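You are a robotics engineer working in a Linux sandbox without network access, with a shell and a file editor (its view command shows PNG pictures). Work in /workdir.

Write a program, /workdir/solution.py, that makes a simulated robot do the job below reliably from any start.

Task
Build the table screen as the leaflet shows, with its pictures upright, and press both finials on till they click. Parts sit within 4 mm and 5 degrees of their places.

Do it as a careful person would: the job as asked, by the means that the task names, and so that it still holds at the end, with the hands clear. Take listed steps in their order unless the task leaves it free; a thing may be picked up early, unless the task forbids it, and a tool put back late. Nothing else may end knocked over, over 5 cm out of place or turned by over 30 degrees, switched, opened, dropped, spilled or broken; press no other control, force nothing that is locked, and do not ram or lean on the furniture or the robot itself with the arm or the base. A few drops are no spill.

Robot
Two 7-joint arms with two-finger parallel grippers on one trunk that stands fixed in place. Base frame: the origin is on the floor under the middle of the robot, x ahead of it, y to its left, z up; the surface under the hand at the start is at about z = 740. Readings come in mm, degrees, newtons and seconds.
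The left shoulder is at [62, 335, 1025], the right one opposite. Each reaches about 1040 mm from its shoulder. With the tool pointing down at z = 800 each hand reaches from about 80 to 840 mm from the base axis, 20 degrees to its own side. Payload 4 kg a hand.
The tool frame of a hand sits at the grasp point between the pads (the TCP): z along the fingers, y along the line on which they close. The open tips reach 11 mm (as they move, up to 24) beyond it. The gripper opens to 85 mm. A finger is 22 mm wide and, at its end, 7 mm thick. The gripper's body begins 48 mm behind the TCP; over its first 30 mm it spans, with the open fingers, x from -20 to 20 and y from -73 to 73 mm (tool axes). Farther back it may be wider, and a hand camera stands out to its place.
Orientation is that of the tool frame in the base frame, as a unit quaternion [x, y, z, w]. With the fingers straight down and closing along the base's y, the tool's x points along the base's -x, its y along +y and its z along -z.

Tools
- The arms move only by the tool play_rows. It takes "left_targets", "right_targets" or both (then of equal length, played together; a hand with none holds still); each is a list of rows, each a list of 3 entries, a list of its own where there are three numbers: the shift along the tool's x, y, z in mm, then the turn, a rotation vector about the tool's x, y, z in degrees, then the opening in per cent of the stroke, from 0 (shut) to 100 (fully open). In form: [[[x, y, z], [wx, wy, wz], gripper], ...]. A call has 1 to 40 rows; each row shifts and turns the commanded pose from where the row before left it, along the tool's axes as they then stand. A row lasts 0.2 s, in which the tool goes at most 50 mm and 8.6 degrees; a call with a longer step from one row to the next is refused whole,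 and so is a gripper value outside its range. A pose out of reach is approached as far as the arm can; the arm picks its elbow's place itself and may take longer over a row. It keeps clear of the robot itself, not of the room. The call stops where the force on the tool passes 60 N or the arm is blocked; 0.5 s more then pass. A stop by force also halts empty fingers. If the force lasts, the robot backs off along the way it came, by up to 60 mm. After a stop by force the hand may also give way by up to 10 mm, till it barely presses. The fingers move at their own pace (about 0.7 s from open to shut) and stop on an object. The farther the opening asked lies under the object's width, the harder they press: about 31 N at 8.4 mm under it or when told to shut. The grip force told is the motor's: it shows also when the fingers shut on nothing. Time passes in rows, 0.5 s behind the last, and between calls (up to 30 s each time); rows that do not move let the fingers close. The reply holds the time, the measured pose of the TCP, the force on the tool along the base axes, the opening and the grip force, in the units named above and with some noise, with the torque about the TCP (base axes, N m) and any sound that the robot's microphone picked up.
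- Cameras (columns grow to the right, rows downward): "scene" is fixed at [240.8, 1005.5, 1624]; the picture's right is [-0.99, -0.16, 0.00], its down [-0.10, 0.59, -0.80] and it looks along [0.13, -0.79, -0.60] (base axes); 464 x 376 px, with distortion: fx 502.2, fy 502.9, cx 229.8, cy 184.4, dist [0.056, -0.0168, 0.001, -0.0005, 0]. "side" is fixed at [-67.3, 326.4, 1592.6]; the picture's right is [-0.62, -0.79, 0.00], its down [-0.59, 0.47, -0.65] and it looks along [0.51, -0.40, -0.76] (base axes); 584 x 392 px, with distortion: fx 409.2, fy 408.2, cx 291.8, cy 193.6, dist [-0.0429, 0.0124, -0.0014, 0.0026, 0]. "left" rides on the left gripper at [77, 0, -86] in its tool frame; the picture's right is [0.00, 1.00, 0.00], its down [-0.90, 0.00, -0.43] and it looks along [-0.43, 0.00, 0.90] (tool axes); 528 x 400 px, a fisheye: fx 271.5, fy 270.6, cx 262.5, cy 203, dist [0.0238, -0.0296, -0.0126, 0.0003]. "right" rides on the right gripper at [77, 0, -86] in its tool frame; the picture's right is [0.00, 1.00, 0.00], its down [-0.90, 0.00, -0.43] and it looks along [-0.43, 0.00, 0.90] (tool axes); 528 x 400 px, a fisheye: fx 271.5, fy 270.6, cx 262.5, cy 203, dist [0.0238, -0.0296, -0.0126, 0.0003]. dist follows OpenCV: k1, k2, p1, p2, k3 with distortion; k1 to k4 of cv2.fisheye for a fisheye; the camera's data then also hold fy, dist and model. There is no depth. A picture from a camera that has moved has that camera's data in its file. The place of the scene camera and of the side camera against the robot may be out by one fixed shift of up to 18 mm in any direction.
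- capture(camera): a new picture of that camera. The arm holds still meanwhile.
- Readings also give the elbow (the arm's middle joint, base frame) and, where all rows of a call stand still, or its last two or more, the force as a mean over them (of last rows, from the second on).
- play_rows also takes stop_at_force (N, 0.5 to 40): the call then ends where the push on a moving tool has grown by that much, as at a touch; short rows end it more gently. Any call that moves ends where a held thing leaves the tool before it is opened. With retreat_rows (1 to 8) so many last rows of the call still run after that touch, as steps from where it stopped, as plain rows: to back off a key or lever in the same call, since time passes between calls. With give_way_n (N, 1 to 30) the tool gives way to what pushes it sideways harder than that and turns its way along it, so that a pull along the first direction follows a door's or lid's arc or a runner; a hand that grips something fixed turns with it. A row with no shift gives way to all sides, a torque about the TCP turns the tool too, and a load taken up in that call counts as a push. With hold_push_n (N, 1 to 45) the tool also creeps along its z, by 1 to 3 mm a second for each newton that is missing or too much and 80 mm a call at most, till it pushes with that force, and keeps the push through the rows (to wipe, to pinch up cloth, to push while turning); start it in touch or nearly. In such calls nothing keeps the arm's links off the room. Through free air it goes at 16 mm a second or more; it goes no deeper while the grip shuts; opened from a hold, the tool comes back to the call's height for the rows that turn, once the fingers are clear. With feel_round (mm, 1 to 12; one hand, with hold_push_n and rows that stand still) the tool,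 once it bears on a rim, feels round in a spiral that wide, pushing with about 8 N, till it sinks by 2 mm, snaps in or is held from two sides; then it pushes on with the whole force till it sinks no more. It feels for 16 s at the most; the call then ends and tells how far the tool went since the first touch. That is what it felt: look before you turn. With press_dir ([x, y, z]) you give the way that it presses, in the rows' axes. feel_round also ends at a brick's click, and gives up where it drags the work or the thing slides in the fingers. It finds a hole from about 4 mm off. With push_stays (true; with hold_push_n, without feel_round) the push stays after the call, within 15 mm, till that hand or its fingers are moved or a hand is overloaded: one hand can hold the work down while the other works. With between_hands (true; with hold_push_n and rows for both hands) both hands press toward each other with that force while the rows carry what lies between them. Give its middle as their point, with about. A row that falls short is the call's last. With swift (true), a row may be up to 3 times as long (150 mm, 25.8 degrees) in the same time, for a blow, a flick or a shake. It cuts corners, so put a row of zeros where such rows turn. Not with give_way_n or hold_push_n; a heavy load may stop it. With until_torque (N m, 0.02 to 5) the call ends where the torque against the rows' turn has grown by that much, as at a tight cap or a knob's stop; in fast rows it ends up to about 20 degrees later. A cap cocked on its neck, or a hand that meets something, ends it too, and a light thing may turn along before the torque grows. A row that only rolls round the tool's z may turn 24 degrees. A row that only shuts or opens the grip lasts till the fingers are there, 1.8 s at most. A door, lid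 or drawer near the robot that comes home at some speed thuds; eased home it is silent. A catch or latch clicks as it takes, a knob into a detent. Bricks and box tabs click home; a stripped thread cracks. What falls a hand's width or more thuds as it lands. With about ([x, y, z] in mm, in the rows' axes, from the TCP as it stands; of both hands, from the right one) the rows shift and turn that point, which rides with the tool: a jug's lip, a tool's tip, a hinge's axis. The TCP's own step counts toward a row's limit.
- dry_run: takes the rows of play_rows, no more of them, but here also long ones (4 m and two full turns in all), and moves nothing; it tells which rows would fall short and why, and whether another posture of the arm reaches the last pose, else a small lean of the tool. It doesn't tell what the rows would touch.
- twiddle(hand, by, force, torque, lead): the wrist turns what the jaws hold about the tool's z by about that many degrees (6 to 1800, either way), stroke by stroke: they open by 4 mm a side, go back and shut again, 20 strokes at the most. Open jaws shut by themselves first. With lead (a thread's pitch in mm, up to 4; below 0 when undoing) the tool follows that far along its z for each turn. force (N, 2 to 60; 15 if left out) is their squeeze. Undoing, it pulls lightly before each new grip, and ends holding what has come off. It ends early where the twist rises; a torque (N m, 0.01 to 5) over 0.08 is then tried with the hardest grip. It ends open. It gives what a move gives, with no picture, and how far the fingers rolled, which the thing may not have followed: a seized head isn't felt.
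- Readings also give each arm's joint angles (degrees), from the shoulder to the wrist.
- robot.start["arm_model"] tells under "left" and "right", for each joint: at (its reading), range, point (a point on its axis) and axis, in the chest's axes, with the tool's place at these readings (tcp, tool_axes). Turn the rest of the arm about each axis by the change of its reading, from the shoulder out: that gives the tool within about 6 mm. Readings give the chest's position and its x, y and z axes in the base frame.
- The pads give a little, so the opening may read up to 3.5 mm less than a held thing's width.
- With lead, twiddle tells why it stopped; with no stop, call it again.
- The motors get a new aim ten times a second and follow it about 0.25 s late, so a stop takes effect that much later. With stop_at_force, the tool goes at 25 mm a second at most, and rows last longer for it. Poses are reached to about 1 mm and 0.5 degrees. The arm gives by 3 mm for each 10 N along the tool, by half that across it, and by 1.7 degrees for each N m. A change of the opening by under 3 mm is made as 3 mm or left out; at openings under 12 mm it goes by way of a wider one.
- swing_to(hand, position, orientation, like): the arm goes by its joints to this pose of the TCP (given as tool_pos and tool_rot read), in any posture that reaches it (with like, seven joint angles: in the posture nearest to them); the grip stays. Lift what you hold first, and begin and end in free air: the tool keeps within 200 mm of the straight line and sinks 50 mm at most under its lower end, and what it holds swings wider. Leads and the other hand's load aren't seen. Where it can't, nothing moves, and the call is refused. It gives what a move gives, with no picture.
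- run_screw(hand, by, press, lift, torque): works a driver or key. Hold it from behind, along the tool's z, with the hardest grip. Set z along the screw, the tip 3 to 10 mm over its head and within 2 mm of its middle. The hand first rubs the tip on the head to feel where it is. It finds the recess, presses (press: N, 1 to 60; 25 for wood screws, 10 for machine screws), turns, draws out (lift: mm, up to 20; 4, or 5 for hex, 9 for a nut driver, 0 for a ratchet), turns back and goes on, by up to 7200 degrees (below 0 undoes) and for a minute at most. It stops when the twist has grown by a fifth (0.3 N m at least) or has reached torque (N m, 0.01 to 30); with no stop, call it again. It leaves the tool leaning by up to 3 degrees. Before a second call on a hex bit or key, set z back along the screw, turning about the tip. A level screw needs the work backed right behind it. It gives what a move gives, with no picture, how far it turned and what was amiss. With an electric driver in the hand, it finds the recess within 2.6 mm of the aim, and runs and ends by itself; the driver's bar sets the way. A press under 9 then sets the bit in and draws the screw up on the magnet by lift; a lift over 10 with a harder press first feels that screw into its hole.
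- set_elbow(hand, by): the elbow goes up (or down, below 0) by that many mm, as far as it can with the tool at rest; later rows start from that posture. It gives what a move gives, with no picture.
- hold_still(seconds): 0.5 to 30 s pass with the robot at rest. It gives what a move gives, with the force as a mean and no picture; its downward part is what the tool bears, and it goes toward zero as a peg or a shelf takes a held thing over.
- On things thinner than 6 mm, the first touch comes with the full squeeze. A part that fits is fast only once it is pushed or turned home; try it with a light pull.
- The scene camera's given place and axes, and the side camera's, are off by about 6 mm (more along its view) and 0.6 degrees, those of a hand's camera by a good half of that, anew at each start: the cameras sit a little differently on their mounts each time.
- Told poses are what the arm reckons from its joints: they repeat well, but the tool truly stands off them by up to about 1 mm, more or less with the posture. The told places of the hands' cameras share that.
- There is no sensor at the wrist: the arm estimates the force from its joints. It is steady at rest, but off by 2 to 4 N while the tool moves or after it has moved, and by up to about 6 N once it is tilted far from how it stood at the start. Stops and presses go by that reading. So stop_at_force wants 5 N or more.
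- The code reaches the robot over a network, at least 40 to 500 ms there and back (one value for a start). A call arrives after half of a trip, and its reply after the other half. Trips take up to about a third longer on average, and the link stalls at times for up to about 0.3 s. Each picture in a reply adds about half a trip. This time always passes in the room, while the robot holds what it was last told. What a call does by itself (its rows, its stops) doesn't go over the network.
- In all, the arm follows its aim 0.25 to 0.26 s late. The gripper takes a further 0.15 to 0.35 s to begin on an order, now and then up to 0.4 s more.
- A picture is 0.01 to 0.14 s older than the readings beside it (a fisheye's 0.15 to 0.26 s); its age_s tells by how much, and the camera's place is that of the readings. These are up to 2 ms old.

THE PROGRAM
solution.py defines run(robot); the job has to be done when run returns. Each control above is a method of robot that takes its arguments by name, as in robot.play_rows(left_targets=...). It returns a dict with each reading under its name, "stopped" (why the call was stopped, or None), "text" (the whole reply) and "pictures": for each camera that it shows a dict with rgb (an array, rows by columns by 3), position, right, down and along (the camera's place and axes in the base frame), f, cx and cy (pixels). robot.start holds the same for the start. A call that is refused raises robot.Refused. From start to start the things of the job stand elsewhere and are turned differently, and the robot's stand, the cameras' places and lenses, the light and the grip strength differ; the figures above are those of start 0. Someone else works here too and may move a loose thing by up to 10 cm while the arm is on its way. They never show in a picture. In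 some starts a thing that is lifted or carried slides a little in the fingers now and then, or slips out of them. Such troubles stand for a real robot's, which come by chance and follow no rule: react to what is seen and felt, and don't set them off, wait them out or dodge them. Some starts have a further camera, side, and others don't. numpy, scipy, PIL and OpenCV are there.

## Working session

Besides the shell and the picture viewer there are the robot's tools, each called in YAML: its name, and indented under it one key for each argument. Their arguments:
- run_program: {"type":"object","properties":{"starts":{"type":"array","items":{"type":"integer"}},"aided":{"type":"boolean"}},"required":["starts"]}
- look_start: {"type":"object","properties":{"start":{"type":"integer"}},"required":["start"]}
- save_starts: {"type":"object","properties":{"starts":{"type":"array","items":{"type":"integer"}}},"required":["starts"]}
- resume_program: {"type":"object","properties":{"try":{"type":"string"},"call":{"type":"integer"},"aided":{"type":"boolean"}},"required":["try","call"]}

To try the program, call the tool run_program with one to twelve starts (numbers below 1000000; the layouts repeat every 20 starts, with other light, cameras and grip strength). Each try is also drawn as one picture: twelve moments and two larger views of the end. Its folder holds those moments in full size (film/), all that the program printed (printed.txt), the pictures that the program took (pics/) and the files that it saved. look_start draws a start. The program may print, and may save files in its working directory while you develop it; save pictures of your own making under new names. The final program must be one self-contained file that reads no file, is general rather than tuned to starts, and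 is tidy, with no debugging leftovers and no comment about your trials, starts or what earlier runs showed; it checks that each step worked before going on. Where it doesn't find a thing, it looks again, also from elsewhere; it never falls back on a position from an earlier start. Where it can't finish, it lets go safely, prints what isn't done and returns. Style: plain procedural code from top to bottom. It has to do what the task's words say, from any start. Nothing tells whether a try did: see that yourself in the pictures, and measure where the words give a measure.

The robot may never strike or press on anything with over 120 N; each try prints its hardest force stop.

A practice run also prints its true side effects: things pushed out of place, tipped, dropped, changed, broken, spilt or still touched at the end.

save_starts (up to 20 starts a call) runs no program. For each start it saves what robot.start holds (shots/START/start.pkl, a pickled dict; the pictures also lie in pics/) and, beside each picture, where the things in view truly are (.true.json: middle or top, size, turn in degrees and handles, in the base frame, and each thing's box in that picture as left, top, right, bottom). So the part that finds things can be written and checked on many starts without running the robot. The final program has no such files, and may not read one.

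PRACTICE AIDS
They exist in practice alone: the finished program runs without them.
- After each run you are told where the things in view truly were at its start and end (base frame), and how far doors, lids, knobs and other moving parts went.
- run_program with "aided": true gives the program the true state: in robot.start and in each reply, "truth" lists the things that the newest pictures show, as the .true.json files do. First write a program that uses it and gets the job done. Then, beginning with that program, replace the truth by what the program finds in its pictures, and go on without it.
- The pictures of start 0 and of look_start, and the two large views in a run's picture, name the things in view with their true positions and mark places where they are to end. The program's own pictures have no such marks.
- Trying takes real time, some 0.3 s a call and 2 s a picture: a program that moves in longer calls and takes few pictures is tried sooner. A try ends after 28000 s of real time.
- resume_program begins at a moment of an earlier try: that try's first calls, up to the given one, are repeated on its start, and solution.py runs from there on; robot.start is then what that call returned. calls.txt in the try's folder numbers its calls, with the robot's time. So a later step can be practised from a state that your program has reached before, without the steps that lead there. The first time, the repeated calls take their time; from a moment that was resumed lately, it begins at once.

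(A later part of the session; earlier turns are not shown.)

```bash
cd /workdir && cat > /tmp/t6.py <<'E'
import sys; sys.path.insert(0,'tools')
from mock import *
os.environ['FIRST']='1'
m,r=trial(6)
pickle.dump([(i['kind'],i['pose']) for i in m.scene],open('/tmp/s6.pkl','wb'))
for o in m.scene: print(o['kind'],m.middle_of(o),round(m.heading(o['pose'][:3,0])))
for it in m.of_kind('finial'):
    print(m.middle_of(it), it['pose'][:3,2], [(o['kind'],round(m.distance_between(o,it),1)) for o in m.scene if o is not it and m.distance_between(o,it)<50])
    n=0
    for cost,hand,g in m.ways_to_take(it):
        pose=m.grasp_pose(it,g); others=m.things_about(it)
        if pose[2,2]<-.5 and hand=='right':
            c=m.clearance(m.hand_at(pose,g['width']),others)
            if c>0.8 and n<14:
                n+=1
                print(hand,cost,g['rough'],round(c,1),[round(min(m.clearance(m.hand_at(one,g['width']+sp),others) for one in m.way_in(pose)),1) for sp in (16,10,6)], m.strain(hand,[m.way_in(pose)[-1],pose,m.shift(z=65)@pose],others))
E
python3 /tmp/t6.py 2>&1 | head -70; ls runs/012_start6/pics | tail -5;  ls runs/012_start6/pics | grep 35
```

```text
6 Trying again: there is no way to take the finial cpu 12 sim 602 calls 218 swings 42 bra:r0/2 bra:r0/2 bra:r0/3 bra:r0/3 pos:r0/2 pos:r0/3 nar:l8/3 mid:l8/1 plu:l0/2 top:l8/1
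table [675.  50. 725.] 0
mast [ -35.    0. 1190.] 0
wall [ 425. -611. 1190.] 0
base [404.    25.   756.52] 56
leaflet [768.87  26.63 872.5 ] -15
post board [ 445. -270.  755.] 0
brace [386.62 -59.78 797.65] -34
brace [331.91 -22.87 797.65] 146
brace [476.09  72.87 797.65] -34
brace [421.38 109.78 797.65] 146
post [359.26 -41.32 854.4 ] 56
post [448.74  91.32 854.4 ] -124
panel board [430.  324.  751.5] 7
narrow panel [404.  25. 793.] 56
plum panel [404.  25. 879.] 56
middle rail [404.  25. 820.] 56
top rail [404.    25.   950.98] 56
finial [ 310.99 -292.02  749.  ] 76
finial [ 389.02 -325.99  758.  ] -149
[ 310.99 -292.02  749.  ] [0.24 0.97 0.  ] [('table', np.float64(0.0)), ('post board', np.float64(4.2))]
right 15.0 True 2.0 [np.float64(2.5), np.float64(2.5), np.float64(2.6)] inf
right 15.0 True 2.0 [np.float64(2.5), np.float64(2.5), np.float64(2.6)] inf
right 16.0 True 2.6 [np.float64(2.5), np.float64(2.5), np.float64(2.6)] inf
right 16.0 True 2.6 [np.float64(2.5), np.float64(2.5), np.float64(2.6)] inf
right 63.0 True 2.0 [np.float64(0.1), np.float64(0.8), np.float64(1.3)] inf
right 63.0 True 2.0 [np.float64(0.1), np.float64(0.8), np.float64(1.3)] inf
right 64.0 True 2.0 [np.float64(0.1), np.float64(0.8), np.float64(1.3)] inf
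right 64.0 True 2.0 [np.float64(0.1), np.float64(0.8), np.float64(1.3)] inf
right 69.0 True 2.0 [np.float64(4.0), np.float64(3.1), np.float64(2.6)] inf
right 69.0 True 2.0 [np.float64(4.0), np.float64(3.1), np.float64(2.6)] inf
right 70.0 True 4.0 [np.float64(6.0), np.float64(5.1), np.float64(4.6)] inf
right 70.0 True 4.0 [np.float64(6.0), np.float64(5.1), np.float64(4.6)] inf
right 75.0 True 1.3 [np.float64(-0.9), np.float64(-0.0), np.float64(0.5)] inf
right 75.0 True 1.3 [np.float64(-0.9), np.float64(-0.0), np.float64(0.5)] inf
[ 389.02 -325.99  758.  ] [-0.86 -0.52  0.  ] [('table', np.float64(9.0)), ('post board', np.float64(-2.0))]
right 33.0 True 2.0 [np.float64(3.5), np.float64(3.1), np.float64(2.6)] 1.0
right 33.5 True 2.0 [np.float64(3.5), np.float64(3.1), np.float64(2.6)] 0.0
right 34.0 True 3.6 [np.float64(3.5), np.float64(3.5), np.float64(3.5)] 1.0
right 34.5 True 3.6 [np.float64(3.5), np.float64(3.5), np.float64(3.5)] 0.0
right 54.0 True 2.0 [np.float64(1.1), np.float64(1.8), np.float64(2.3)] 0.0
right 54.5 True 2.0 [np.float64(1.1), np.float64(1.8), np.float64(2.3)] 0.0
right 55.0 True 3.0 [np.float64(1.1), np.float64(1.8), np.float64(2.3)] 0.0
right 55.5 True 3.0 [np.float64(1.1), np.float64(1.8), np.float64(2.3)] 0.0
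right 60.0 True 2.0 [np.float64(4.0), np.float64(3.1), np.float64(2.6)] 1.0
right 60.5 True 2.0 [np.float64(4.0), np.float64(3.1), np.float64(2.6)] 0.0
right 61.0 True 4.0 [np.float64(6.0), np.float64(5.1), np.float64(4.6)] 1.0
right 61.5 True 4.0 [np.float64(6.0), np.float64(5.1), np.float64(4.6)] 0.0
right 108.0 True 2.0 [np.float64(4.0), np.float64(3.1), np.float64(2.6)] 0.0
right 108.5 True 2.0 [np.float64(4.0), np.float64(3.1), np.float64(2.6)] 0.0
602_right.png
605_right.json
605_right.png
608_right.json
608_right.png
235_left.json
235_left.png
351_left.json
351_left.png
352_right.json
352_right.png
359_left.json
359_left.png
```

```bash
cd /workdir && python3 - <<'E'
p='src/e_grasping.py'; s=open(p).read()
s=s.replace("line, [X], 30, (7, 5), (0,))\n","line, [X], 30, (7, 5), (0, 10, -10))\n")
open(p,'w').write(s)
E
FIRST=1 tools/mockall.sh 6 7; tools/build.sh
```

```text
6 ok cpu 21 sim 834 calls 306 swings 61 bra:r0/2 bra:r0/2 bra:r0/3 bra:r0/3 pos:r0/2 pos:r0/3 nar:l8/3 mid:l8/1 plu:l0/2 top:l8/1 LAY_DOWN fin:r90/3 LAY_DOWN fin:r75/3
7 ok cpu 46 sim 773 calls 296 swings 62 bra:r0/2 bra:r0/3 bra:r0/2 bra:r0/4 pos:r0/4 pos:r0/2 nar:l8/3 mid:l0/1 plu:l0/1 top:l0/3 HAND_OVER LAY_DOWN fin:l90/2 fin:r90/4
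1839 solution.py
```

```bash
cd /workdir && cat > /tmp/t7.py <<'E'
import sys; sys.path.insert(0,'tools')
from dbg import *
m=module()
for run in ('012_start19','012_start5'):
    R=Run(m,run)
    S=R.snaps('measure')
    for sn in S[::3]:
        a=R.restore(sn); hand,item=a[0],a[1]
        if m.arms[hand]['held'] is None: continue
        m.arms[hand]['first grip']=m.arms[hand]['grip']
        old=item['pose']; t=time.time()
        try: r=m.measure_in_hand(R,hand,item)
        except m.Trouble as e: r=str(e)
        except AssertionError as e: continue
        tr=R.true(item)
        print(run,sn[1],item['kind'],r,m.step_between(old,item['pose']),m.middle_of(item)-tr['centre'] if tr else None,round(time.time()-t,1))
E
timeout 500 python3 /tmp/t7.py
```

```text
012_start19 39 brace True [-0.49 -1.17  1.41 -0.06  0.02  0.26] [-0.8  -0.8   0.38] 0.3
012_start19 69 brace True [-1.57  1.04  2.51  0.05 -0.67 -0.  ] [-1.31 -1.51  0.66] 0.3
012_start19 100 brace True [-1.5   0.01  0.52  0.   -0.19 -0.  ] [-0.8  -0.44  1.18] 0.9
012_start19 130 brace True [-2.94 -1.36 -4.93 -0.01  5.88 -0.  ] [-0.53  0.48 -0.09] 0.3
012_start19 176 post False [  0.35  -0.23 -16.6   -0.07  -0.16   0.  ] [-0.41 -0.34  1.06] 0.4
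012_start19 194 post False [  0.18  -0.35 -13.64  -0.21  -0.1    0.01] [ 0.1  -0.45  1.38] 0.4
012_start19 232 post False [ -0.29  -0.35 -13.31  -0.16  -0.02  -0.  ] [-0.92 -0.97  0.71] 0.4
012_start19 250 post False [  0.45   0.03 -13.15  -0.01  -0.13  -0.  ] [-1.09 -0.61  0.58] 0.4
012_start19 289 post False [  0.42   0.17 -13.27   0.34  -0.13  -0.12] [-1.   -0.23  1.12] 0.5
012_start19 307 post False [  0.3   -0.25 -13.64  -0.16  -0.03  -0.01] [-1.54 -0.83  0.22] 0.4
012_start5 37 brace True [ 0.42  0.6   2.52 -0.01  0.21 -0.01] [-1.08  2.2   0.67] 0.2
012_start5 66 brace True [ 2.06 -0.44  3.27 -0.15 -4.3   0.  ] [-1.03  0.88  0.63] 0.3
012_start5 111 brace True [ 0.71  0.29  0.5   0.02 -0.46 -0.01] [-0.09 -0.36  1.07] 0.3
012_start5 142 brace True [ 0.41 -0.32  0.98 -0.18  0.83  0.  ] [-0.62  0.16  0.38] 0.3
012_start5 172 post True [ 0.04  0.16  0.28  0.12 -0.05  0.02] [-1.22  1.43  1.34] 0.4
012_start5 202 post True [ 0.1   1.17  1.    0.21 -0.11 -0.  ] [-1.75  0.55 -0.16] 0.5
012_start5 306 plum panel True [-0.66 -0.26  0.49 -0.22 -0.03  0.05] [-1.23 -0.32  0.64] 0.7
012_start5 362 top rail True [-0.08 -0.35  0.51  0.06 -0.07  0.05] [-1.59  0.23 -0.39] 0.8
012_start5 426 finial True [-0.43 -0.05 -0.52 -0.03  4.68 -0.06] [-0.1  -1.    0.83] 0.6
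012_start5 535 finial True [ 0.32 -0.11 -0.95  0.02  3.28 -0.23] [-0.43 -0.76  0.31] 0.6
```

run_program:
  starts: [1,4,5,6,12,19]
  aided: true

```text
start 1: the program ran to its end; ended at 112 s after 43 calls; force stops 0; side effects: sc brace0 is still touched; picture: runs/016_start1/film.png
truly, at the start (base frame, mm): screen base middle [329.0, 21.0, 756.0], turned -33.0 degrees; carved brace middle [406.0, -197.0, 789.0], turned -94.0 degrees; carved brace middle [402.0, -259.0, 789.0], turned -94.0 degrees; carved brace middle [398.0, -320.0, 789.0], turned -94.0 degrees; carved brace middle [393.0, -382.0, 789.0], turned -94.0 degrees; grooved post middle [492.0, -246.0, 851.0], turned 176.0 degrees; grooved post middle [485.0, -346.0, 851.0], turned 176.0 degrees; narrow panel middle [457.0, 366.0, 769.0], turned -96.0 degrees; middle rail middle [397.0, 373.0, 756.0], turned -96.0 degrees; plum blossom panel middle [526.0, 359.0, 801.0], turned -96.0 degrees; top rail middle [320.0, 291.0, 767.0], turned -85.0 degrees; brass finial middle [350.0, -190.0, 758.0], turned -109.0 degrees; brass finial middle [569.0, -290.0, 749.0], turned -156.0 degrees; post board middle [418.0, -291.0, 755.0], turned -94.0 degrees; screen leaflet middle [775.0, 25.0, 873.0], turned -95.0 degrees
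truly, at the end (base frame, mm): screen base middle [329.0, 21.0, 756.0], turned -33.0 degrees; carved brace middle [414.0, 7.0, 850.0], turned -34.0 degrees; carved brace middle [402.0, -259.0, 789.0], turned -94.0 degrees; carved brace middle [398.0, -320.0, 789.0], turned -94.0 degrees; carved brace middle [393.0, -382.0, 789.0], turned -94.0 degrees; grooved post middle [492.0, -246.0, 851.0], turned 176.0 degrees; grooved post middle [485.0, -346.0, 851.0], turned 176.0 degrees; narrow panel middle [457.0, 366.0, 769.0], turned -96.0 degrees; middle rail middle [397.0, 373.0, 756.0], turned -96.0 degrees; plum blossom panel middle [526.0, 359.0, 801.0], turned -96.0 degrees; top rail middle [320.0, 291.0, 767.0], turned -85.0 degrees; brass finial middle [350.0, -192.0, 758.0], turned -99.0 degrees; brass finial middle [569.0, -290.0, 749.0], turned -156.0 degrees; post board middle [418.0, -291.0, 755.0], turned -94.0 degrees; panel board middle [432.0, 369.0, 751.0], turned -96.0 degrees; screen leaflet middle [775.0, 25.0, 873.0], turned -95.0 degrees
Traceback (most recent call last):
numpy._core._exceptions._UFuncOutputCastingError: Cannot cast ufunc 'multiply' output from dtype('float64') to dtype('bool') with casting rule 'same_kind'

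During handling of the above exception, another exception occurred:

Traceback (most recent call last):
numpy._core._exceptions._UFuncOutputCastingError: Cannot cast ufunc 'multiply' output from dtype('float64') to dtype('bool') with casting rule 'same_kind'
real 133 cpu 19 sim 111.6

start 4: the program ran to its end; ended at 107 s after 40 calls; force stops 0; side effects: sc brace0 is still touched; picture: runs/016_start4/film.png
truly, at the start (base frame, mm): screen base middle [479.0, 102.0, 756.0], turned -102.0 degrees; carved brace middle [468.0, -188.0, 789.0], turned -88.0 degrees; carved brace middle [470.0, -250.0, 789.0], turned -88.0 degrees; carved brace middle [473.0, -312.0, 789.0], turned -88.0 degrees; carved brace middle [475.0, -374.0, 789.0], turned -88.0 degrees; grooved post middle [558.0, -228.0, 851.0], turned -178.0 degrees; grooved post middle [562.0, -328.0, 851.0], turned -178.0 degrees; narrow panel middle [506.0, 415.0, 769.0], turned -88.0 degrees; middle rail middle [456.0, 330.0, 756.0], turned -84.0 degrees; plum blossom panel middle [575.0, 417.0, 801.0], turned -88.0 degrees; top rail middle [381.0, 411.0, 767.0], turned -88.0 degrees; brass finial middle [619.0, -214.0, 751.0], turned -37.0 degrees; brass finial middle [385.0, -249.0, 758.0], turned -8.0 degrees; post board middle [490.0, -280.0, 755.0], turned -88.0 degrees; panel board middle [481.0, 414.0, 751.0], turned -88.0 degrees; screen leaflet middle [796.0, 44.0, 873.0], turned -103.0 degrees
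truly, at the end (base frame, mm): screen base middle [479.0, 102.0, 756.0], turned -102.0 degrees; carved brace middle [496.0, 16.0, 850.0], turned -102.0 degrees; carved brace middle [470.0, -250.0, 789.0], turned -88.0 degrees; carved brace middle [473.0, -312.0, 789.0], turned -88.0 degrees; carved brace middle [475.0, -374.0, 789.0], turned -88.0 degrees; grooved post middle [558.0, -228.0, 851.0], turned -178.0 degrees; grooved post middle [562.0, -328.0, 851.0], turned -178.0 degrees; narrow panel middle [506.0, 415.0, 769.0], turned -88.0 degrees; middle rail middle [456.0, 330.0, 756.0], turned -84.0 degrees; plum blossom panel middle [575.0, 417.0, 801.0], turned -88.0 degrees; top rail middle [381.0, 411.0, 767.0], turned -88.0 degrees; brass finial middle [619.0, -214.0, 751.0], turned -37.0 degrees; brass finial middle [385.0, -250.0, 758.0], turned -98.0 degrees; panel board middle [481.0, 414.0, 751.0], turned -88.0 degrees; screen leaflet middle [796.0, 44.0, 873.0], turned -103.0 degrees; post board middle [490.0, -280.0, 755.0], turned -88.0 degrees
Traceback (most recent call last):
numpy._core._exceptions._UFuncOutputCastingError: Cannot cast ufunc 'multiply' output from dtype('float64') to dtype('bool') with casting rule 'same_kind'

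During handling of the above exception, another exception occurred:

Traceback (most recent call last):
numpy._core._exceptions._UFuncOutputCastingError: Cannot cast ufunc 'multiply' output from dtype('float64') to dtype('bool') with casting rule 'same_kind'
real 148 cpu 20 sim 106.5

start 5: the program ran to its end; ended at 107 s after 40 calls; force stops 0; side effects: sc brace0 is still touched; picture: runs/016_start5/film.png
truly, at the start (base frame, mm): screen base middle [498.0, 9.0, 756.0], turned 15.0 degrees; carved brace middle [485.0, -240.0, 789.0], turned -97.0 degrees; carved brace middle [478.0, -302.0, 789.0], turned -97.0 degrees; carved brace middle [470.0, -363.0, 789.0], turned -97.0 degrees; carved brace middle [462.0, -425.0, 789.0], turned -97.0 degrees; grooved post middle [568.0, -294.0, 851.0], turned 173.0 degrees; grooved post middle [556.0, -393.0, 851.0], turned 173.0 degrees; narrow panel middle [509.0, 379.0, 769.0], turned -86.0 degrees; middle rail middle [450.0, 422.0, 756.0], turned 71.0 degrees; plum blossom panel middle [579.0, 384.0, 801.0], turned -86.0 degrees; top rail middle [385.0, 242.0, 765.0], turned 12.0 degrees; brass finial middle [648.0, -315.0, 749.0], turned -168.0 degrees; brass finial middle [515.0, -379.0, 758.0], turned 146.0 degrees; post board middle [492.0, -335.0, 755.0], turned -97.0 degrees
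truly, at the end (base frame, mm): screen base middle [498.0, 9.0, 756.0], turned 15.0 degrees; carved brace middle [430.0, -45.0, 850.0], turned -165.0 degrees; carved brace middle [478.0, -302.0, 789.0], turned -97.0 degrees; carved brace middle [470.0, -363.0, 789.0], turned -97.0 degrees; carved brace middle [462.0, -425.0, 789.0], turned -97.0 degrees; grooved post middle [568.0, -294.0, 851.0], turned 173.0 degrees; grooved post middle [556.0, -393.0, 851.0], turned 173.0 degrees; narrow panel middle [509.0, 379.0, 769.0], turned -86.0 degrees; middle rail middle [450.0, 422.0, 756.0], turned 71.0 degrees; plum blossom panel middle [579.0, 384.0, 801.0], turned -86.0 degrees; top rail middle [385.0, 242.0, 765.0], turned 12.0 degrees; brass finial middle [648.0, -315.0, 749.0], turned -168.0 degrees; brass finial middle [514.0, -380.0, 758.0], turned -125.0 degrees; panel board middle [484.0, 377.0, 751.0], turned -86.0 degrees; post board middle [492.0, -335.0, 755.0], turned -97.0 degrees; screen leaflet middle [799.0, -32.0, 873.0], turned -74.0 degrees
Traceback (most recent call last):
numpy._core._exceptions._UFuncOutputCastingError: Cannot cast ufunc 'multiply' output from dtype('float64') to dtype('bool') with casting rule 'same_kind'

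During handling of the above exception, another exception occurred:

Traceback (most recent call last):
numpy._core._exceptions._UFuncOutputCastingError: Cannot cast ufunc 'multiply' output from dtype('float64') to dtype('bool') with casting rule 'same_kind'
real 148 cpu 20 sim 107.1

start 6: the program ran to its end; ended at 120 s after 42 calls; force stops 0; side effects: sc brace0 is still touched; picture: runs/016_start6/film.png
truly, at the start (base frame, mm): screen base middle [404.0, 25.0, 756.0], turned 56.0 degrees; carved brace middle [427.0, -177.0, 789.0], turned -90.0 degrees; carved brace middle [427.0, -239.0, 789.0], turned -90.0 degrees; carved brace middle [427.0, -301.0, 789.0], turned -90.0 degrees; carved brace middle [427.0, -363.0, 789.0], turned -90.0 degrees; grooved post middle [515.0, -220.0, 851.0], turned -180.0 degrees; grooved post middle [515.0, -320.0, 851.0], turned -180.0 degrees; narrow panel middle [454.0, 327.0, 769.0], turned -83.0 degrees; middle rail middle [391.0, 336.0, 756.0], turned -98.0 degrees; plum blossom panel middle [524.0, 335.0, 801.0], turned -83.0 degrees; top rail middle [310.0, 422.0, 767.0], turned -112.0 degrees; brass finial middle [311.0, -292.0, 749.0], turned 76.0 degrees; brass finial middle [389.0, -326.0, 758.0], turned 121.0 degrees; post board middle [445.0, -270.0, 755.0], turned -90.0 degrees; panel board middle [430.0, 324.0, 751.0], turned -83.0 degrees; screen leaflet middle [766.0, 27.0, 873.0], turned -104.0 degrees
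truly, at the end (base frame, mm): screen base middle [404.0, 25.0, 756.0], turned 56.0 degrees; carved brace middle [388.0, -60.0, 849.0], turned -123.0 degrees; carved brace middle [427.0, -239.0, 789.0], turned -90.0 degrees; carved brace middle [427.0, -301.0, 789.0], turned -90.0 degrees; carved brace middle [427.0, -363.0, 789.0], turned -90.0 degrees; grooved post middle [515.0, -220.0, 851.0], turned -180.0 degrees; grooved post middle [515.0, -320.0, 851.0], turned -180.0 degrees; narrow panel middle [454.0, 327.0, 769.0], turned -83.0 degrees; middle rail middle [391.0, 336.0, 756.0], turned -98.0 degrees; plum blossom panel middle [524.0, 335.0, 801.0], turned -83.0 degrees; top rail middle [310.0, 422.0, 767.0], turned -112.0 degrees; brass finial middle [311.0, -292.0, 749.0], turned 76.0 degrees; brass finial middle [389.0, -327.0, 758.0], turned 125.0 degrees; post board middle [445.0, -270.0, 755.0], turned -90.0 degrees; panel board middle [430.0, 324.0, 751.0], turned -83.0 degrees; screen leaflet middle [766.0, 27.0, 873.0], turned -104.0 degrees
Traceback (most recent call last):
numpy._core._exceptions._UFuncOutputCastingError: Cannot cast ufunc 'multiply' output from dtype('float64') to dtype('bool') with casting rule 'same_kind'

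During handling of the above exception, another exception occurred:

Traceback (most recent call last):
numpy._core._exceptions._UFuncOutputCastingError: Cannot cast ufunc 'multiply' output from dtype('float64') to dtype('bool') with casting rule 'same_kind'
real 166 cpu 21 sim 119.8

start 12: the program ran to its end; ended at 104 s after 40 calls; force stops 0; side effects: sc brace0 is still touched; picture: runs/016_start12/film.png
truly, at the start (base frame, mm): screen base middle [454.0, 5.0, 756.0], turned -30.0 degrees; carved brace middle [527.0, -227.0, 789.0], turned -90.0 degrees; carved brace middle [527.0, -289.0, 789.0], turned -90.0 degrees; carved brace middle [527.0, -351.0, 789.0], turned -90.0 degrees; carved brace middle [527.0, -413.0, 789.0], turned -90.0 degrees; grooved post middle [615.0, -270.0, 851.0], turned -180.0 degrees; grooved post middle [615.0, -370.0, 851.0], turned -180.0 degrees; narrow panel middle [571.0, 288.0, 769.0], turned -91.0 degrees; middle rail middle [511.0, 289.0, 756.0], turned -91.0 degrees; plum blossom panel middle [641.0, 287.0, 801.0], turned -91.0 degrees; top rail middle [382.0, 231.0, 751.0], turned 97.0 degrees; brass finial middle [444.0, -208.0, 758.0], turned 165.0 degrees; brass finial middle [411.0, -426.0, 749.0], turned 118.0 degrees; post board middle [545.0, -320.0, 755.0], turned -90.0 degrees; screen leaflet middle [809.0, -40.0, 873.0], turned -97.0 degrees; panel board middle [546.0, 288.0, 751.0], turned -91.0 degrees
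truly, at the end (base frame, mm): screen base middle [454.0, 5.0, 756.0], turned -30.0 degrees; carved brace middle [540.0, -5.0, 850.0], turned -30.0 degrees; carved brace middle [527.0, -289.0, 789.0], turned -90.0 degrees; carved brace middle [527.0, -351.0, 789.0], turned -90.0 degrees; carved brace middle [527.0, -413.0, 789.0], turned -90.0 degrees; grooved post middle [615.0, -270.0, 851.0], turned -180.0 degrees; grooved post middle [615.0, -370.0, 851.0], turned -180.0 degrees; narrow panel middle [571.0, 288.0, 769.0], turned -91.0 degrees; middle rail middle [511.0, 289.0, 756.0], turned -91.0 degrees; plum blossom panel middle [641.0, 287.0, 801.0], turned -91.0 degrees; top rail middle [382.0, 231.0, 751.0], turned 97.0 degrees; brass finial middle [443.0, -212.0, 758.0], turned -101.0 degrees; brass finial middle [411.0, -426.0, 749.0], turned 118.0 degrees; panel board middle [546.0, 288.0, 751.0], turned -91.0 degrees; screen leaflet middle [809.0, -40.0, 873.0], turned -97.0 degrees; post board middle [545.0, -320.0, 755.0], turned -90.0 degrees
Traceback (most recent call last):
numpy._core._exceptions._UFuncOutputCastingError: Cannot cast ufunc 'multiply' output from dtype('float64') to dtype('bool') with casting rule 'same_kind'

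During handling of the above exception, another exception occurred:

Traceback (most recent call last):
numpy._core._exceptions._UFuncOutputCastingError: Cannot cast ufunc 'multiply' output from dtype('float64') to dtype('bool') with casting rule 'same_kind'
real 142 cpu 20 sim 103.1

start 19: the program ran to its end; ended at 112 s after 41 calls; force stops 0; side effects: sc brace0 is still touched; picture: runs/016_start19/film.png
truly, at the start (base frame, mm): screen base middle [387.0, -110.0, 756.0], turned 121.0 degrees; carved brace middle [450.0, -301.0, 789.0], turned -88.0 degrees; carved brace middle [452.0, -363.0, 789.0], turned -88.0 degrees; carved brace middle [454.0, -425.0, 789.0], turned -88.0 degrees; carved brace middle [456.0, -487.0, 789.0], turned -88.0 degrees; grooved post middle [540.0, -341.0, 851.0], turned -178.0 degrees; grooved post middle [543.0, -441.0, 851.0], turned -178.0 degrees; narrow panel middle [521.0, 275.0, 769.0], turned -87.0 degrees; middle rail middle [507.0, 150.0, 755.0], turned 167.0 degrees; plum blossom panel middle [591.0, 278.0, 801.0], turned -87.0 degrees; top rail middle [396.0, 268.0, 767.0], turned -87.0 degrees; brass finial middle [568.0, -281.0, 758.0], turned 102.0 degrees; brass finial middle [348.0, -235.0, 749.0], turned -53.0 degrees; post board middle [472.0, -393.0, 755.0], turned -88.0 degrees; panel board middle [496.0, 273.0, 751.0], turned -87.0 degrees
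truly, at the end (base frame, mm): screen base middle [387.0, -110.0, 756.0], turned 121.0 degrees; carved brace middle [457.0, -160.0, 849.0], turned -59.0 degrees; carved brace middle [452.0, -363.0, 789.0], turned -88.0 degrees; carved brace middle [454.0, -425.0, 789.0], turned -88.0 degrees; carved brace middle [456.0, -487.0, 789.0], turned -88.0 degrees; grooved post middle [540.0, -341.0, 851.0], turned -178.0 degrees; grooved post middle [543.0, -441.0, 851.0], turned -178.0 degrees; narrow panel middle [521.0, 275.0, 769.0], turned -87.0 degrees; middle rail middle [507.0, 150.0, 755.0], turned 167.0 degrees; plum blossom panel middle [591.0, 278.0, 801.0], turned -87.0 degrees; top rail middle [396.0, 268.0, 767.0], turned -87.0 degrees; brass finial middle [571.0, -281.0, 758.0], turned 7.0 degrees; brass finial middle [348.0, -235.0, 749.0], turned -53.0 degrees; post board middle [472.0, -393.0, 755.0], turned -88.0 degrees; screen leaflet middle [776.0, -123.0, 873.0], turned -85.0 degrees; panel board middle [496.0, 273.0, 751.0], turned -87.0 degrees
Traceback (most recent call last):
numpy._core._exceptions._UFuncOutputCastingError: Cannot cast ufunc 'multiply' output from dtype('float64') to dtype('bool') with casting rule 'same_kind'

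During handling of the above exception, another exception occurred:

Traceback (most recent call last):
numpy._core._exceptions._UFuncOutputCastingError: Cannot cast ufunc 'multiply' output from dtype('float64') to dtype('bool') with casting rule 'same_kind'
real 124 cpu 18 sim 112.0
```

```bash
cd /workdir && python3 - <<'E'
p='tools/rec.py'; s=open(p).read()
s=s.replace("np.round(r if r is not None else 0, 2)","np.round(np.array(r if r is not None else 0, float), 2)")
s=s.replace("        if after: after(r, old, *a)\n","        try:\n            if after: after(r, old, *a)\n        except Exception as e: _say('REC ERROR', name, repr(e))\n")
open(p,'w').write(s)
E
tools/build.sh
```

```text
1841 solution.py
```

run_program:
  starts: [1,4,5,6,12,19]
  aided: true

```text
start 1: the program ran to its end; ended at 1499 s after 696 calls; force stops 0; side effects: none; picture: runs/017_start1/film.png
truly, at the start (base frame, mm): screen base middle [329.0, 21.0, 756.0], turned -33.0 degrees; carved brace middle [406.0, -197.0, 789.0], turned -94.0 degrees; carved brace middle [402.0, -259.0, 789.0], turned -94.0 degrees; carved brace middle [398.0, -320.0, 789.0], turned -94.0 degrees; carved brace middle [393.0, -382.0, 789.0], turned -94.0 degrees; grooved post middle [492.0, -246.0, 851.0], turned 176.0 degrees; grooved post middle [485.0, -346.0, 851.0], turned 176.0 degrees; narrow panel middle [457.0, 366.0, 769.0], turned -96.0 degrees; middle rail middle [397.0, 373.0, 756.0], turned -96.0 degrees; plum blossom panel middle [526.0, 359.0, 801.0], turned -96.0 degrees; top rail middle [320.0, 291.0, 767.0], turned -85.0 degrees; brass finial middle [350.0, -190.0, 758.0], turned -109.0 degrees; brass finial middle [569.0, -290.0, 749.0], turned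 -156.0 degrees; post board middle [418.0, -291.0, 755.0], turned -94.0 degrees; screen leaflet middle [775.0, 25.0, 873.0], turned -95.0 degrees
truly, at the end (base frame, mm): screen base middle [329.0, 21.0, 756.0], turned -34.0 degrees; carved brace middle [414.0, 5.0, 798.0], turned -34.0 degrees; carved brace middle [377.0, -50.0, 798.0], turned 146.0 degrees; carved brace middle [281.0, 93.0, 798.0], turned -34.0 degrees; carved brace middle [244.0, 38.0, 798.0], turned 146.0 degrees; grooved post middle [396.0, -23.0, 854.0], turned 146.0 degrees; grooved post middle [263.0, 66.0, 854.0], turned -34.0 degrees; narrow panel middle [329.0, 22.0, 793.0], turned -33.0 degrees; middle rail middle [329.0, 22.0, 820.0], turned -34.0 degrees; plum blossom panel middle [428.0, 101.0, 792.0], turned -35.0 degrees; top rail middle [320.0, 291.0, 767.0], turned -85.0 degrees; brass finial middle [350.0, -194.0, 758.0], turned -93.0 degrees; brass finial middle [569.0, -290.0, 749.0], turned -156.0 degrees; panel board middle [432.0, 369.0, 751.0], turned -96.0 degrees; post board middle [418.0, -291.0, 755.0], turned -94.0 degrees
Trying again: the brace has slid in the fingers
Trying again: the middle rail slipped out of the left hand
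Trying again: the plum panel does not sit in its place
Trying again: the plum panel has slid in the fingers
Trying again: the plum panel does not sit in its place
Trying again: the plum panel has slid in the fingers
Trying again: the plum panel does not sit in its place
Trying again: the left hand did not arrive: stopped in row 11 (left hand): the force on the tool changed by as much as was asked; the commanded pose now lies on the row's line, as far along as the tool got
Trying again: the plum panel has slid in the fingers
Trying again: the plum panel has slid in the fingers
Not done: plum panel, top rail, finial, finial
real 2178 cpu 123 sim 1498.4

start 4: the program ran to its end; ended at 1752 s after 775 calls; force stops 0; side effects: none; picture: runs/017_start4/film.png
truly, at the start (base frame, mm): screen base middle [479.0, 102.0, 756.0], turned -102.0 degrees; carved brace middle [468.0, -188.0, 789.0], turned -88.0 degrees; carved brace middle [470.0, -250.0, 789.0], turned -88.0 degrees; carved brace middle [473.0, -312.0, 789.0], turned -88.0 degrees; carved brace middle [475.0, -374.0, 789.0], turned -88.0 degrees; grooved post middle [558.0, -228.0, 851.0], turned -178.0 degrees; grooved post middle [562.0, -328.0, 851.0], turned -178.0 degrees; narrow panel middle [506.0, 415.0, 769.0], turned -88.0 degrees; middle rail middle [456.0, 330.0, 756.0], turned -84.0 degrees; plum blossom panel middle [575.0, 417.0, 801.0], turned -88.0 degrees; top rail middle [381.0, 411.0, 767.0], turned -88.0 degrees; brass finial middle [619.0, -214.0, 751.0], turned -37.0 degrees; brass finial middle [385.0, -249.0, 758.0], turned -8.0 degrees; post board middle [490.0, -280.0, 755.0], turned -88.0 degrees; panel board middle [481.0, 414.0, 751.0], turned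 -88.0 degrees; screen leaflet middle [796.0, 44.0, 873.0], turned -103.0 degrees
truly, at the end (base frame, mm): screen base middle [479.0, 102.0, 756.0], turned -101.0 degrees; carved brace middle [495.0, 17.0, 798.0], turned -102.0 degrees; carved brace middle [430.0, 30.0, 798.0], turned 78.0 degrees; carved brace middle [527.0, 174.0, 798.0], turned -101.0 degrees; carved brace middle [462.0, 187.0, 798.0], turned 78.0 degrees; grooved post middle [463.0, 24.0, 854.0], turned 78.0 degrees; grooved post middle [495.0, 181.0, 855.0], turned -101.0 degrees; narrow panel middle [479.0, 103.0, 793.0], turned -102.0 degrees; middle rail middle [479.0, 102.0, 820.0], turned -102.0 degrees; plum blossom panel middle [479.0, 103.0, 879.0], turned -102.0 degrees; top rail middle [478.0, 102.0, 951.0], turned 78.0 degrees; brass finial middle [619.0, -214.0, 751.0], turned -37.0 degrees; brass finial middle [462.0, 21.0, 960.0], turned -124.0 degrees; panel board middle [480.0, 414.0, 751.0], turned -88.0 degrees; post board middle [490.0, -280.0, 755.0], turned -88.0 degrees
Trying again: the top rail does not sit in its place
Trying again: there is no way to take the finial
Trying again: there is no way to take the finial
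Trying again: there is no way to take the finial
Trying again: there is no way to take the finial
Trying again: there is no way to take the finial
Trying again: there is no way to take the finial
Trying again: there is no way to take the finial
Trying again: there is no way to take the finial
Trying again: there is no way to take the finial
Not done: finial
real 2331 cpu 128 sim 1751.9

start 5: the program ran to its end; ended at 1875 s after 896 calls; force stops 0; side effects: none; picture: runs/017_start5/film.png
truly, at the start (base frame, mm): screen base middle [498.0, 9.0, 756.0], turned 15.0 degrees; carved brace middle [485.0, -240.0, 789.0], turned -97.0 degrees; carved brace middle [478.0, -302.0, 789.0], turned -97.0 degrees; carved brace middle [470.0, -363.0, 789.0], turned -97.0 degrees; carved brace middle [462.0, -425.0, 789.0], turned -97.0 degrees; grooved post middle [568.0, -294.0, 851.0], turned 173.0 degrees; grooved post middle [556.0, -393.0, 851.0], turned 173.0 degrees; narrow panel middle [509.0, 379.0, 769.0], turned -86.0 degrees; middle rail middle [450.0, 422.0, 756.0], turned 71.0 degrees; plum blossom panel middle [579.0, 384.0, 801.0], turned -86.0 degrees; top rail middle [385.0, 242.0, 765.0], turned 12.0 degrees; brass finial middle [648.0, -315.0, 749.0], turned -168.0 degrees; brass finial middle [515.0, -379.0, 758.0], turned 146.0 degrees; post board middle [492.0, -335.0, 755.0], turned -97.0 degrees
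truly, at the end (base frame, mm): screen base middle [498.0, 10.0, 756.0], turned 15.0 degrees; carved brace middle [430.0, -43.0, 798.0], turned -165.0 degrees; carved brace middle [413.0, 21.0, 798.0], turned 15.0 degrees; carved brace middle [584.0, -2.0, 798.0], turned -165.0 degrees; carved brace middle [567.0, 62.0, 798.0], turned 15.0 degrees; grooved post middle [421.0, -11.0, 854.0], turned 15.0 degrees; grooved post middle [576.0, 30.0, 855.0], turned -165.0 degrees; narrow panel middle [498.0, 10.0, 793.0], turned 15.0 degrees; middle rail middle [498.0, 10.0, 820.0], turned -165.0 degrees; plum blossom panel middle [499.0, 9.0, 879.0], turned -165.0 degrees; top rail middle [498.0, 9.0, 951.0], turned 15.0 degrees; brass finial middle [660.0, -386.0, 749.0], turned 179.0 degrees; brass finial middle [418.0, -12.0, 960.0], turned -54.0 degrees; panel board middle [484.0, 377.0, 751.0], turned -86.0 degrees; post board middle [492.0, -335.0, 755.0], turned -97.0 degrees
Trying again: there is no way to take the finial
Trying again: there is no way to take the finial
Trying again: there is no way to take the finial
Trying again: there is no way to take the finial
Trying again: there is no way to take the finial
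Trying again: there is no way to take the finial
Trying again: there is no way to take the finial
Trying again: there is no way to take the finial
Trying again: there is no way to take the finial
Trying again: there is no way to take the finial
Trying again: there is no way to take the finial
Not done: finial
real 2470 cpu 153 sim 1874.9

start 6: the program ran to its end; ended at 1489 s after 713 calls; force stops 0; side effects: none; picture: runs/017_start6/film.png
truly, at the start (base frame, mm): screen base middle [404.0, 25.0, 756.0], turned 56.0 degrees; carved brace middle [427.0, -177.0, 789.0], turned -90.0 degrees; carved brace middle [427.0, -239.0, 789.0], turned -90.0 degrees; carved brace middle [427.0, -301.0, 789.0], turned -90.0 degrees; carved brace middle [427.0, -363.0, 789.0], turned -90.0 degrees; grooved post middle [515.0, -220.0, 851.0], turned -180.0 degrees; grooved post middle [515.0, -320.0, 851.0], turned -180.0 degrees; narrow panel middle [454.0, 327.0, 769.0], turned -83.0 degrees; middle rail middle [391.0, 336.0, 756.0], turned -98.0 degrees; plum blossom panel middle [524.0, 335.0, 801.0], turned -83.0 degrees; top rail middle [310.0, 422.0, 767.0], turned -112.0 degrees; brass finial middle [311.0, -292.0, 749.0], turned 76.0 degrees; brass finial middle [389.0, -326.0, 758.0], turned 121.0 degrees; post board middle [445.0, -270.0, 755.0], turned -90.0 degrees; panel board middle [430.0, 324.0, 751.0], turned -83.0 degrees; screen leaflet middle [766.0, 27.0, 873.0], turned -104.0 degrees
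truly, at the end (base frame, mm): screen base middle [404.0, 25.0, 756.0], turned 56.0 degrees; carved brace middle [387.0, -60.0, 798.0], turned -124.0 degrees; carved brace middle [332.0, -23.0, 798.0], turned 56.0 degrees; carved brace middle [476.0, 73.0, 798.0], turned -124.0 degrees; carved brace middle [421.0, 109.0, 798.0], turned 56.0 degrees; grooved post middle [360.0, -42.0, 854.0], turned 56.0 degrees; grooved post middle [449.0, 91.0, 854.0], turned -124.0 degrees; narrow panel middle [404.0, 25.0, 793.0], turned -124.0 degrees; middle rail middle [405.0, 25.0, 820.0], turned 56.0 degrees; plum blossom panel middle [405.0, 24.0, 879.0], turned 56.0 degrees; top rail middle [310.0, 422.0, 767.0], turned -112.0 degrees; brass finial middle [311.0, -292.0, 749.0], turned 76.0 degrees; brass finial middle [389.0, -327.0, 758.0], turned 125.0 degrees; panel board middle [429.0, 324.0, 751.0], turned -83.0 degrees; post board middle [445.0, -270.0, 755.0], turned -90.0 degrees
Trying again: the plum panel does not sit in its place
Trying again: the plum panel has slid in the fingers
Trying again: the plum panel does not sit in its place
Trying again: the plum panel does not sit in its place
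Trying again: the plum panel does not sit in its place
Trying again: the plum panel does not sit in its place
Trying again: the plum panel is no longer where it was
Trying again: the plum panel does not sit in its place
Not done: plum panel, top rail, finial, finial
real 2159 cpu 102 sim 1489.3

start 12: the program ran to its end; ended at 1300 s after 621 calls; force stops 0; side effects: none; picture: runs/017_start12/film.png
truly, at the start (base frame, mm): screen base middle [454.0, 5.0, 756.0], turned -30.0 degrees; carved brace middle [527.0, -227.0, 789.0], turned -90.0 degrees; carved brace middle [527.0, -289.0, 789.0], turned -90.0 degrees; carved brace middle [527.0, -351.0, 789.0], turned -90.0 degrees; carved brace middle [527.0, -413.0, 789.0], turned -90.0 degrees; grooved post middle [615.0, -270.0, 851.0], turned -180.0 degrees; grooved post middle [615.0, -370.0, 851.0], turned -180.0 degrees; narrow panel middle [571.0, 288.0, 769.0], turned -91.0 degrees; middle rail middle [511.0, 289.0, 756.0], turned -91.0 degrees; plum blossom panel middle [641.0, 287.0, 801.0], turned -91.0 degrees; top rail middle [382.0, 231.0, 751.0], turned 97.0 degrees; brass finial middle [444.0, -208.0, 758.0], turned 165.0 degrees; brass finial middle [411.0, -426.0, 749.0], turned 118.0 degrees; post board middle [545.0, -320.0, 755.0], turned -90.0 degrees; screen leaflet middle [809.0, -40.0, 873.0], turned -97.0 degrees; panel board middle [546.0, 288.0, 751.0], turned -91.0 degrees
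truly, at the end (base frame, mm): screen base middle [454.0, 5.0, 756.0], turned -30.0 degrees; carved brace middle [540.0, -6.0, 798.0], turned -30.0 degrees; carved brace middle [507.0, -63.0, 798.0], turned 150.0 degrees; carved brace middle [402.0, 74.0, 798.0], turned -30.0 degrees; carved brace middle [369.0, 17.0, 798.0], turned 150.0 degrees; grooved post middle [524.0, -35.0, 854.0], turned 150.0 degrees; grooved post middle [385.0, 46.0, 854.0], turned -30.0 degrees; narrow panel middle [454.0, 6.0, 793.0], turned -30.0 degrees; middle rail middle [454.0, 6.0, 820.0], turned 150.0 degrees; plum blossom panel middle [454.0, 5.0, 879.0], turned 150.0 degrees; top rail middle [455.0, 5.0, 951.0], turned -30.0 degrees; brass finial middle [527.0, -36.0, 960.0], turned -129.0 degrees; brass finial middle [382.0, 47.0, 960.0], turned -112.0 degrees; post board middle [545.0, -320.0, 755.0], turned -90.0 degrees; panel board middle [546.0, 288.0, 751.0], turned -91.0 degrees
Trying again: the plum panel does not sit in its place
The screen is built.
real 1883 cpu 83 sim 1299.9

start 19: the program ran to its end; ended at 1202 s after 528 calls; force stops 0; side effects: none; picture: runs/017_start19/film.png
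truly, at the start (base frame, mm): screen base middle [387.0, -110.0, 756.0], turned 121.0 degrees; carved brace middle [450.0, -301.0, 789.0], turned -88.0 degrees; carved brace middle [452.0, -363.0, 789.0], turned -88.0 degrees; carved brace middle [454.0, -425.0, 789.0], turned -88.0 degrees; carved brace middle [456.0, -487.0, 789.0], turned -88.0 degrees; grooved post middle [540.0, -341.0, 851.0], turned -178.0 degrees; grooved post middle [543.0, -441.0, 851.0], turned -178.0 degrees; narrow panel middle [521.0, 275.0, 769.0], turned -87.0 degrees; middle rail middle [507.0, 150.0, 755.0], turned 167.0 degrees; plum blossom panel middle [591.0, 278.0, 801.0], turned -87.0 degrees; top rail middle [396.0, 268.0, 767.0], turned -87.0 degrees; brass finial middle [568.0, -281.0, 758.0], turned 102.0 degrees; brass finial middle [348.0, -235.0, 749.0], turned -53.0 degrees; post board middle [472.0, -393.0, 755.0], turned -88.0 degrees; panel board middle [496.0, 273.0, 751.0], turned -87.0 degrees
truly, at the end (base frame, mm): screen base middle [387.0, -109.0, 756.0], turned 121.0 degrees; carved brace middle [456.0, -161.0, 798.0], turned -59.0 degrees; carved brace middle [399.0, -195.0, 798.0], turned 121.0 degrees; carved brace middle [374.0, -24.0, 798.0], turned -59.0 degrees; carved brace middle [317.0, -57.0, 798.0], turned 121.0 degrees; grooved post middle [428.0, -178.0, 854.0], turned 121.0 degrees; grooved post middle [346.0, -41.0, 854.0], turned -59.0 degrees; narrow panel middle [387.0, -110.0, 793.0], turned -59.0 degrees; middle rail middle [387.0, -110.0, 820.0], turned 121.0 degrees; plum blossom panel middle [532.0, 268.0, 766.0], turned -93.0 degrees; top rail middle [396.0, 268.0, 767.0], turned -87.0 degrees; brass finial middle [571.0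, -281.0, 758.0], turned 7.0 degrees; brass finial middle [348.0, -235.0, 749.0], turned -53.0 degrees; post board middle [471.0, -394.0, 755.0], turned -88.0 degrees; panel board middle [496.0, 273.0, 751.0], turned -87.0 degrees
Trying again: the plum panel slipped out of the left hand
Trying again: there is no way to take the plum panel
Trying again: there is no way to take the plum panel
Trying again: there is no way to take the plum panel
Trying again: there is no way to take the plum panel
Trying again: there is no way to take the plum panel
Trying again: there is no way to take the plum panel
Trying again: there is no way to take the plum panel
Not done: plum panel, top rail, finial, finial
real 1558 cpu 97 sim 1202.0
```

```bash
cd /workdir; grep -n "plum\|stop:" runs/017_start6/notes.txt | grep -v survey | sed -e 's/: the force on the tool.*stopped//' | cut -c1-210 | sed -n 1,60p
```

```text
53:[331 t630] close l plum panel [0.58 0.02] 0.93 d [ 0.4  0.5 -0.  -0.   0.   0. ] E[-0.7  0.1  0. ] y-0.0 t0.0/0 
54:[335 t637] grip l plum panel 5.5 cost 0.0
55:[343 t652] meas l plum panel 1.0 0.87 d [ 0.1 -0.2  3.4 -0.  -0.3  0. ] E[-0.5 -0.1  3.4] y0.4 t0.1/0 | base E[-0.5  0.2  0.9] y0.1 t0.0/0 p[-0.7 -0.6] p[-0.2 -0.5]
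56:[347 t655] meas l plum panel 1.0 0.86 d [ 0.1 -0.1  0.5 -0.   0.1  0. ] E[0.1 0.4 3.1] y0.0 t0.2/0 | base E[-0.4  0.4  0.7] y0.1 t0.0/0 p[-0.8 -0.4] p[-0.2 -0.5]
57:[352 t660] meas l plum panel 1.0 0.72 d [-0.1  0.3 -2.7  0.4 -0.  -0.1] E[-0.2  0.6 -0.2] y-0.1 t0.2/0 | base E[-0.6 -0.   0.5] y0.1 t0.0/0 p[-1.  -0.6] p[ 0.5 -0.5]
58:[357 t665] meas l plum panel 1.0 0.8 d [-0.1 -0.3  2.5 -0.1  0.3  0. ] E[-0.  -0.4  2.1] y-0.0 t0.4/0 | base E[-0.6 -0.3  0.4] y0.1 t0.0/0 p[-0.7 -0.4] p[ 0. -1.]
59:[365 t685] check_seat TROUBLE the plum panel does not sit in its place
60:[365 t685] seat_part TROUBLE the plum panel does not sit in its place
61:[365 t685] fit_part TROUBLE the plum panel does not sit in its place
63:[397 t780] close l plum panel [1.43 0.06] 0.93 d [ 1.3 -0.7 -0.   0.  -0.   0.1] E[ -3.6 -10.9  -0.5] y-0.0 t3.1/0 
64:[401 t786] grip l plum panel 5.5 cost 0.0
65:[409 t810] meas l plum panel 0.0 0.84 d [ 9.7 -0.   3.  -0.1  0.8  0. ] E[-0.1  0.3  1.9] y-0.4 t0.9/1 | base E[-0.1 -0.3  0.2] y0.2 t0.0/0 p[0.1 0.6] p[0.1 0.9]
66:[409 t810] seat_part TROUBLE the plum panel has slid in the fingers
67:[409 t810] fit_part TROUBLE the plum panel has slid in the fingers
68:[414 t816] meas l plum panel 1.0 0.82 d [ 0.4 -0.3  0.2 -0.1  0.2 -0.2] E[-0.3  1.   2. ] y-0.6 t0.3/0 | base E[-0.1 -0.4  0.1] y0.1 t0.0/0 p[-0. -0.] p[0.4 0.1]
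69:[419 t821] meas l plum panel 1.0 0.75 d [-0.   0.  -1.8 -0.1 -0.2  0.1] E[-0.   0.5  0.4] y-0.5 t0.4/0 | base E[-0.2 -0.2 -0. ] y0.2 t0.0/0 p[0.  0.4] p[ 1.1 -0. ]
70:[424 t826] meas l plum panel 1.0 0.68 d [-0.2  0.2  1.5  0.1  0.6  0. ] E[-0.1  0.6  0.9] y-0.1 t0.3/1 | base E[-0.2 -0.3 -0.3] y0.1 t0.0/0 p[-0.3  0.8] p[ 1.  -0.1]
71:[432 t847] check_seat TROUBLE the plum panel does not sit in its place
72:[432 t847] seat_part TROUBLE the plum panel does not sit in its place
73:[432 t847] fit_part TROUBLE the plum panel does not sit in its place
75:[464 t940] close l plum panel [1.12 0.31] 0.93 d [-1.1  0.1 -0.  -0.  -0.  -0.3] E[ 2.2 -1.5  0.8] y-0.0 t3.2/0 
76:[468 t946] grip l plum panel 5.5 cost 0.0
77:[476 t960] meas l plum panel 1.0 0.9 d [-0.1 -0.2  2.1 -0.2  0.3  0.1] E[-0.   0.8  2.8] y0.4 t0.3/0 | base E[-0.4 -0.4  0.2] y0.2 t0.0/0 p[-0.   0.7] p[-0.1  0.1]
78:[481 t966] meas l plum panel 1.0 0.74 d [-0.2 -0.4 -3.5 -0.2 -0.2 -0.1] E[-0.8  0.9 -0.6] y-0.1 t0.3/0 | base E[-0.3 -0.3  0.1] y0.3 t0.0/0 p[-0.5  0.5] p[-0.  -0.1]
79:[486 t971] meas l plum panel 1.0 0.76 d [-0.3  0.3  2.1  0.2 -0.3 -0.1] E[-0.2  0.9  1. ] y-0.2 t0.5/0 | base E[ 0.1  0.1 -0.1] y0.2 t0.0/0 p[-0.5  1.2] p[0.4 0.3]
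80:[494 t991] check_seat TROUBLE the plum panel does not sit in its place
81:[494 t991] seat_part TROUBLE the plum panel does not sit in its place
82:[494 t991] fit_part TROUBLE the plum panel does not sit in its place
84:[526 t1076] close l plum panel [1.05 0.12] 0.94 d [-0.9  0.5 -0.   0.  -0.  -0.1] E[ 2.5 -0.5 -0.6] y-0.1 t3.1/0 
85:[530 t1083] grip l plum panel 5.5 cost 0.0
86:[538 t1098] meas l plum panel 1.0 0.87 d [-0.1  0.1  2.7 -0.2  0.3  0. ] E[0.2 0.8 2. ] y0.3 t0.2/0 | base E[-0.1 -0.3  0.2] y0.2 t0.0/0 p[-0.1  1.1] p[-0.1  0.2]
87:[543 t1103] meas l plum panel 1.0 0.75 d [-0.  -0.2 -2.9 -0.2 -0.1 -0.1] E[-0.1  0.6 -0.3] y-0.3 t0.2/0 | base E[-0.1 -0.3 -0.1] y0.2 t0.0/0 p[-0.5  1.2] p[0.5 0.5]
88:[548 t1108] meas l plum panel 1.0 0.81 d [-0.2 -0.1  1.8  0.2 -0.1  0.1] E[0.2 0.4 1.2] y-0.2 t0.3/0 | base E[-0.3 -0.2 -0.3] y0.1 t0.0/0 p[-0.6  0.9] p[0.3 0.5]
89:[556 t1128] check_seat TROUBLE the plum panel does not sit in its place
90:[556 t1128] seat_part TROUBLE the plum panel does not sit in its place
91:[556 t1128] fit_part TROUBLE the plum panel does not sit in its place
93:[588 t1212] close l plum panel [4.52 0.01] 0.93 d [-4.5  0.5 -0.  -0.   0.   0. ] E[ 1.5 -0.9  0.1] y0.1 t2.8/0 
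94:[592 t1219] grip l plum panel 5.5 cost 0.0
95:[600 t1234] meas l plum panel 1.0 0.87 d [-0.2  0.3  2.  -0.1 -0.   0.1] E[ 0.2 -0.1  2.3] y0.3 t0.3/0 | base E[-0.3 -0.6  0.2] y0.1 t0.0/0 p[-0.1  0.8] p[0.  0.5]
96:[605 t1239] meas l plum panel 1.0 0.74 d [-0.6 -0.7 -2.3 -0.3 -0.1 -0.1] E[-0.1  0.5 -0. ] y0.3 t0.6/0 | base E[-0.2 -0.2 -0. ] y0.1 t0.0/0 p[-0.4  0.8] p[0.6 0.2]
97:[610 t1244] meas l plum panel 1.0 0.79 d [ 0.   0.1  1.7  0.1 -0.2 -0. ] E[-0.6  0.6  1.2] y-0.3 t0.2/0 | base E[-0.  -0.3 -0.3] y0.2 t0.0/0 p[-0.6  0.7] p[ 0.2 -0. ]
98:[612 t1257] stop: stopped in row 12 (left hand) in row 12 (left hand): the force on the tool changed by as much as was asked; the commanded pose now lies on the row's line, as far along as the tool got"] [[0
99:[618 t1264] check_seat TROUBLE the plum panel does not sit in its place
100:[618 t1264] seat_part TROUBLE the plum panel does not sit in its place
101:[618 t1264] fit_part TROUBLE the plum panel does not sit in its place
103:[650 t1337] close l plum panel [8.09 0.32] 0.94 d [-8.1  0.5 -0.1 -0.   0.   0.3] E[ 3.1 -0.2 -0.8] y0.2 t3.1/0 
104:[650 t1337] fit_part TROUBLE the plum panel is no longer where it was
106:[681 t1431] close l plum panel [0.69 0.2 ] 0.92 d [ 0.6  0.2 -0.  -0.  -0.  -0.2] E[ 2.4 -1.5  0.5] y0.1 t3.3/0 
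107:[685 t1438] grip l plum panel 5.5 cost 0.0
108:[693 t1451] meas l plum panel 1.0 0.89 d [-0.2  0.2  2.  -0.1  0.2  0.2] E[-0.5  0.4  2. ] y0.2 t0.3/0 | base E[-0.4 -0.6  0.2] y0.2 t0.0/0 p[-0.2  0.5] p[0.  0.7]
109:[698 t1457] meas l plum panel 1.0 0.75 d [-0.5 -0.4 -2.5 -0.2 -0.1 -0.1] E[-0.9  0.6 -1. ] y0.1 t0.2/0 | base E[-0.2 -0.4 -0.2] y0.2 t0.0/0 p[-0.3  0.5] p[0.3 0.1]
110:[703 t1462] meas l plum panel 1.0 0.8 d [-0.1  0.3  1.4  0.1 -0.4 -0. ] E[-0.6  0.6  1.1] y0.1 t0.5/0 | base E[-0.2 -0.3 -0.2] y0.2 t0.0/0 p[-0.5  0.9] p[0.1 0.1]
111:[705 t1475] stop: stopped in row 12 (left hand) in row 12 (left hand): the force on the tool changed by as much as was asked; the commanded pose now lies on the row's line, as far along as the tool got"] [[
112:[711 t1481] check_seat TROUBLE the plum panel does not sit in its place
113:[711 t1481] seat_part TROUBLE the plum panel does not sit in its place
114:[711 t1481] fit_part TROUBLE the plum panel does not sit in its place
```

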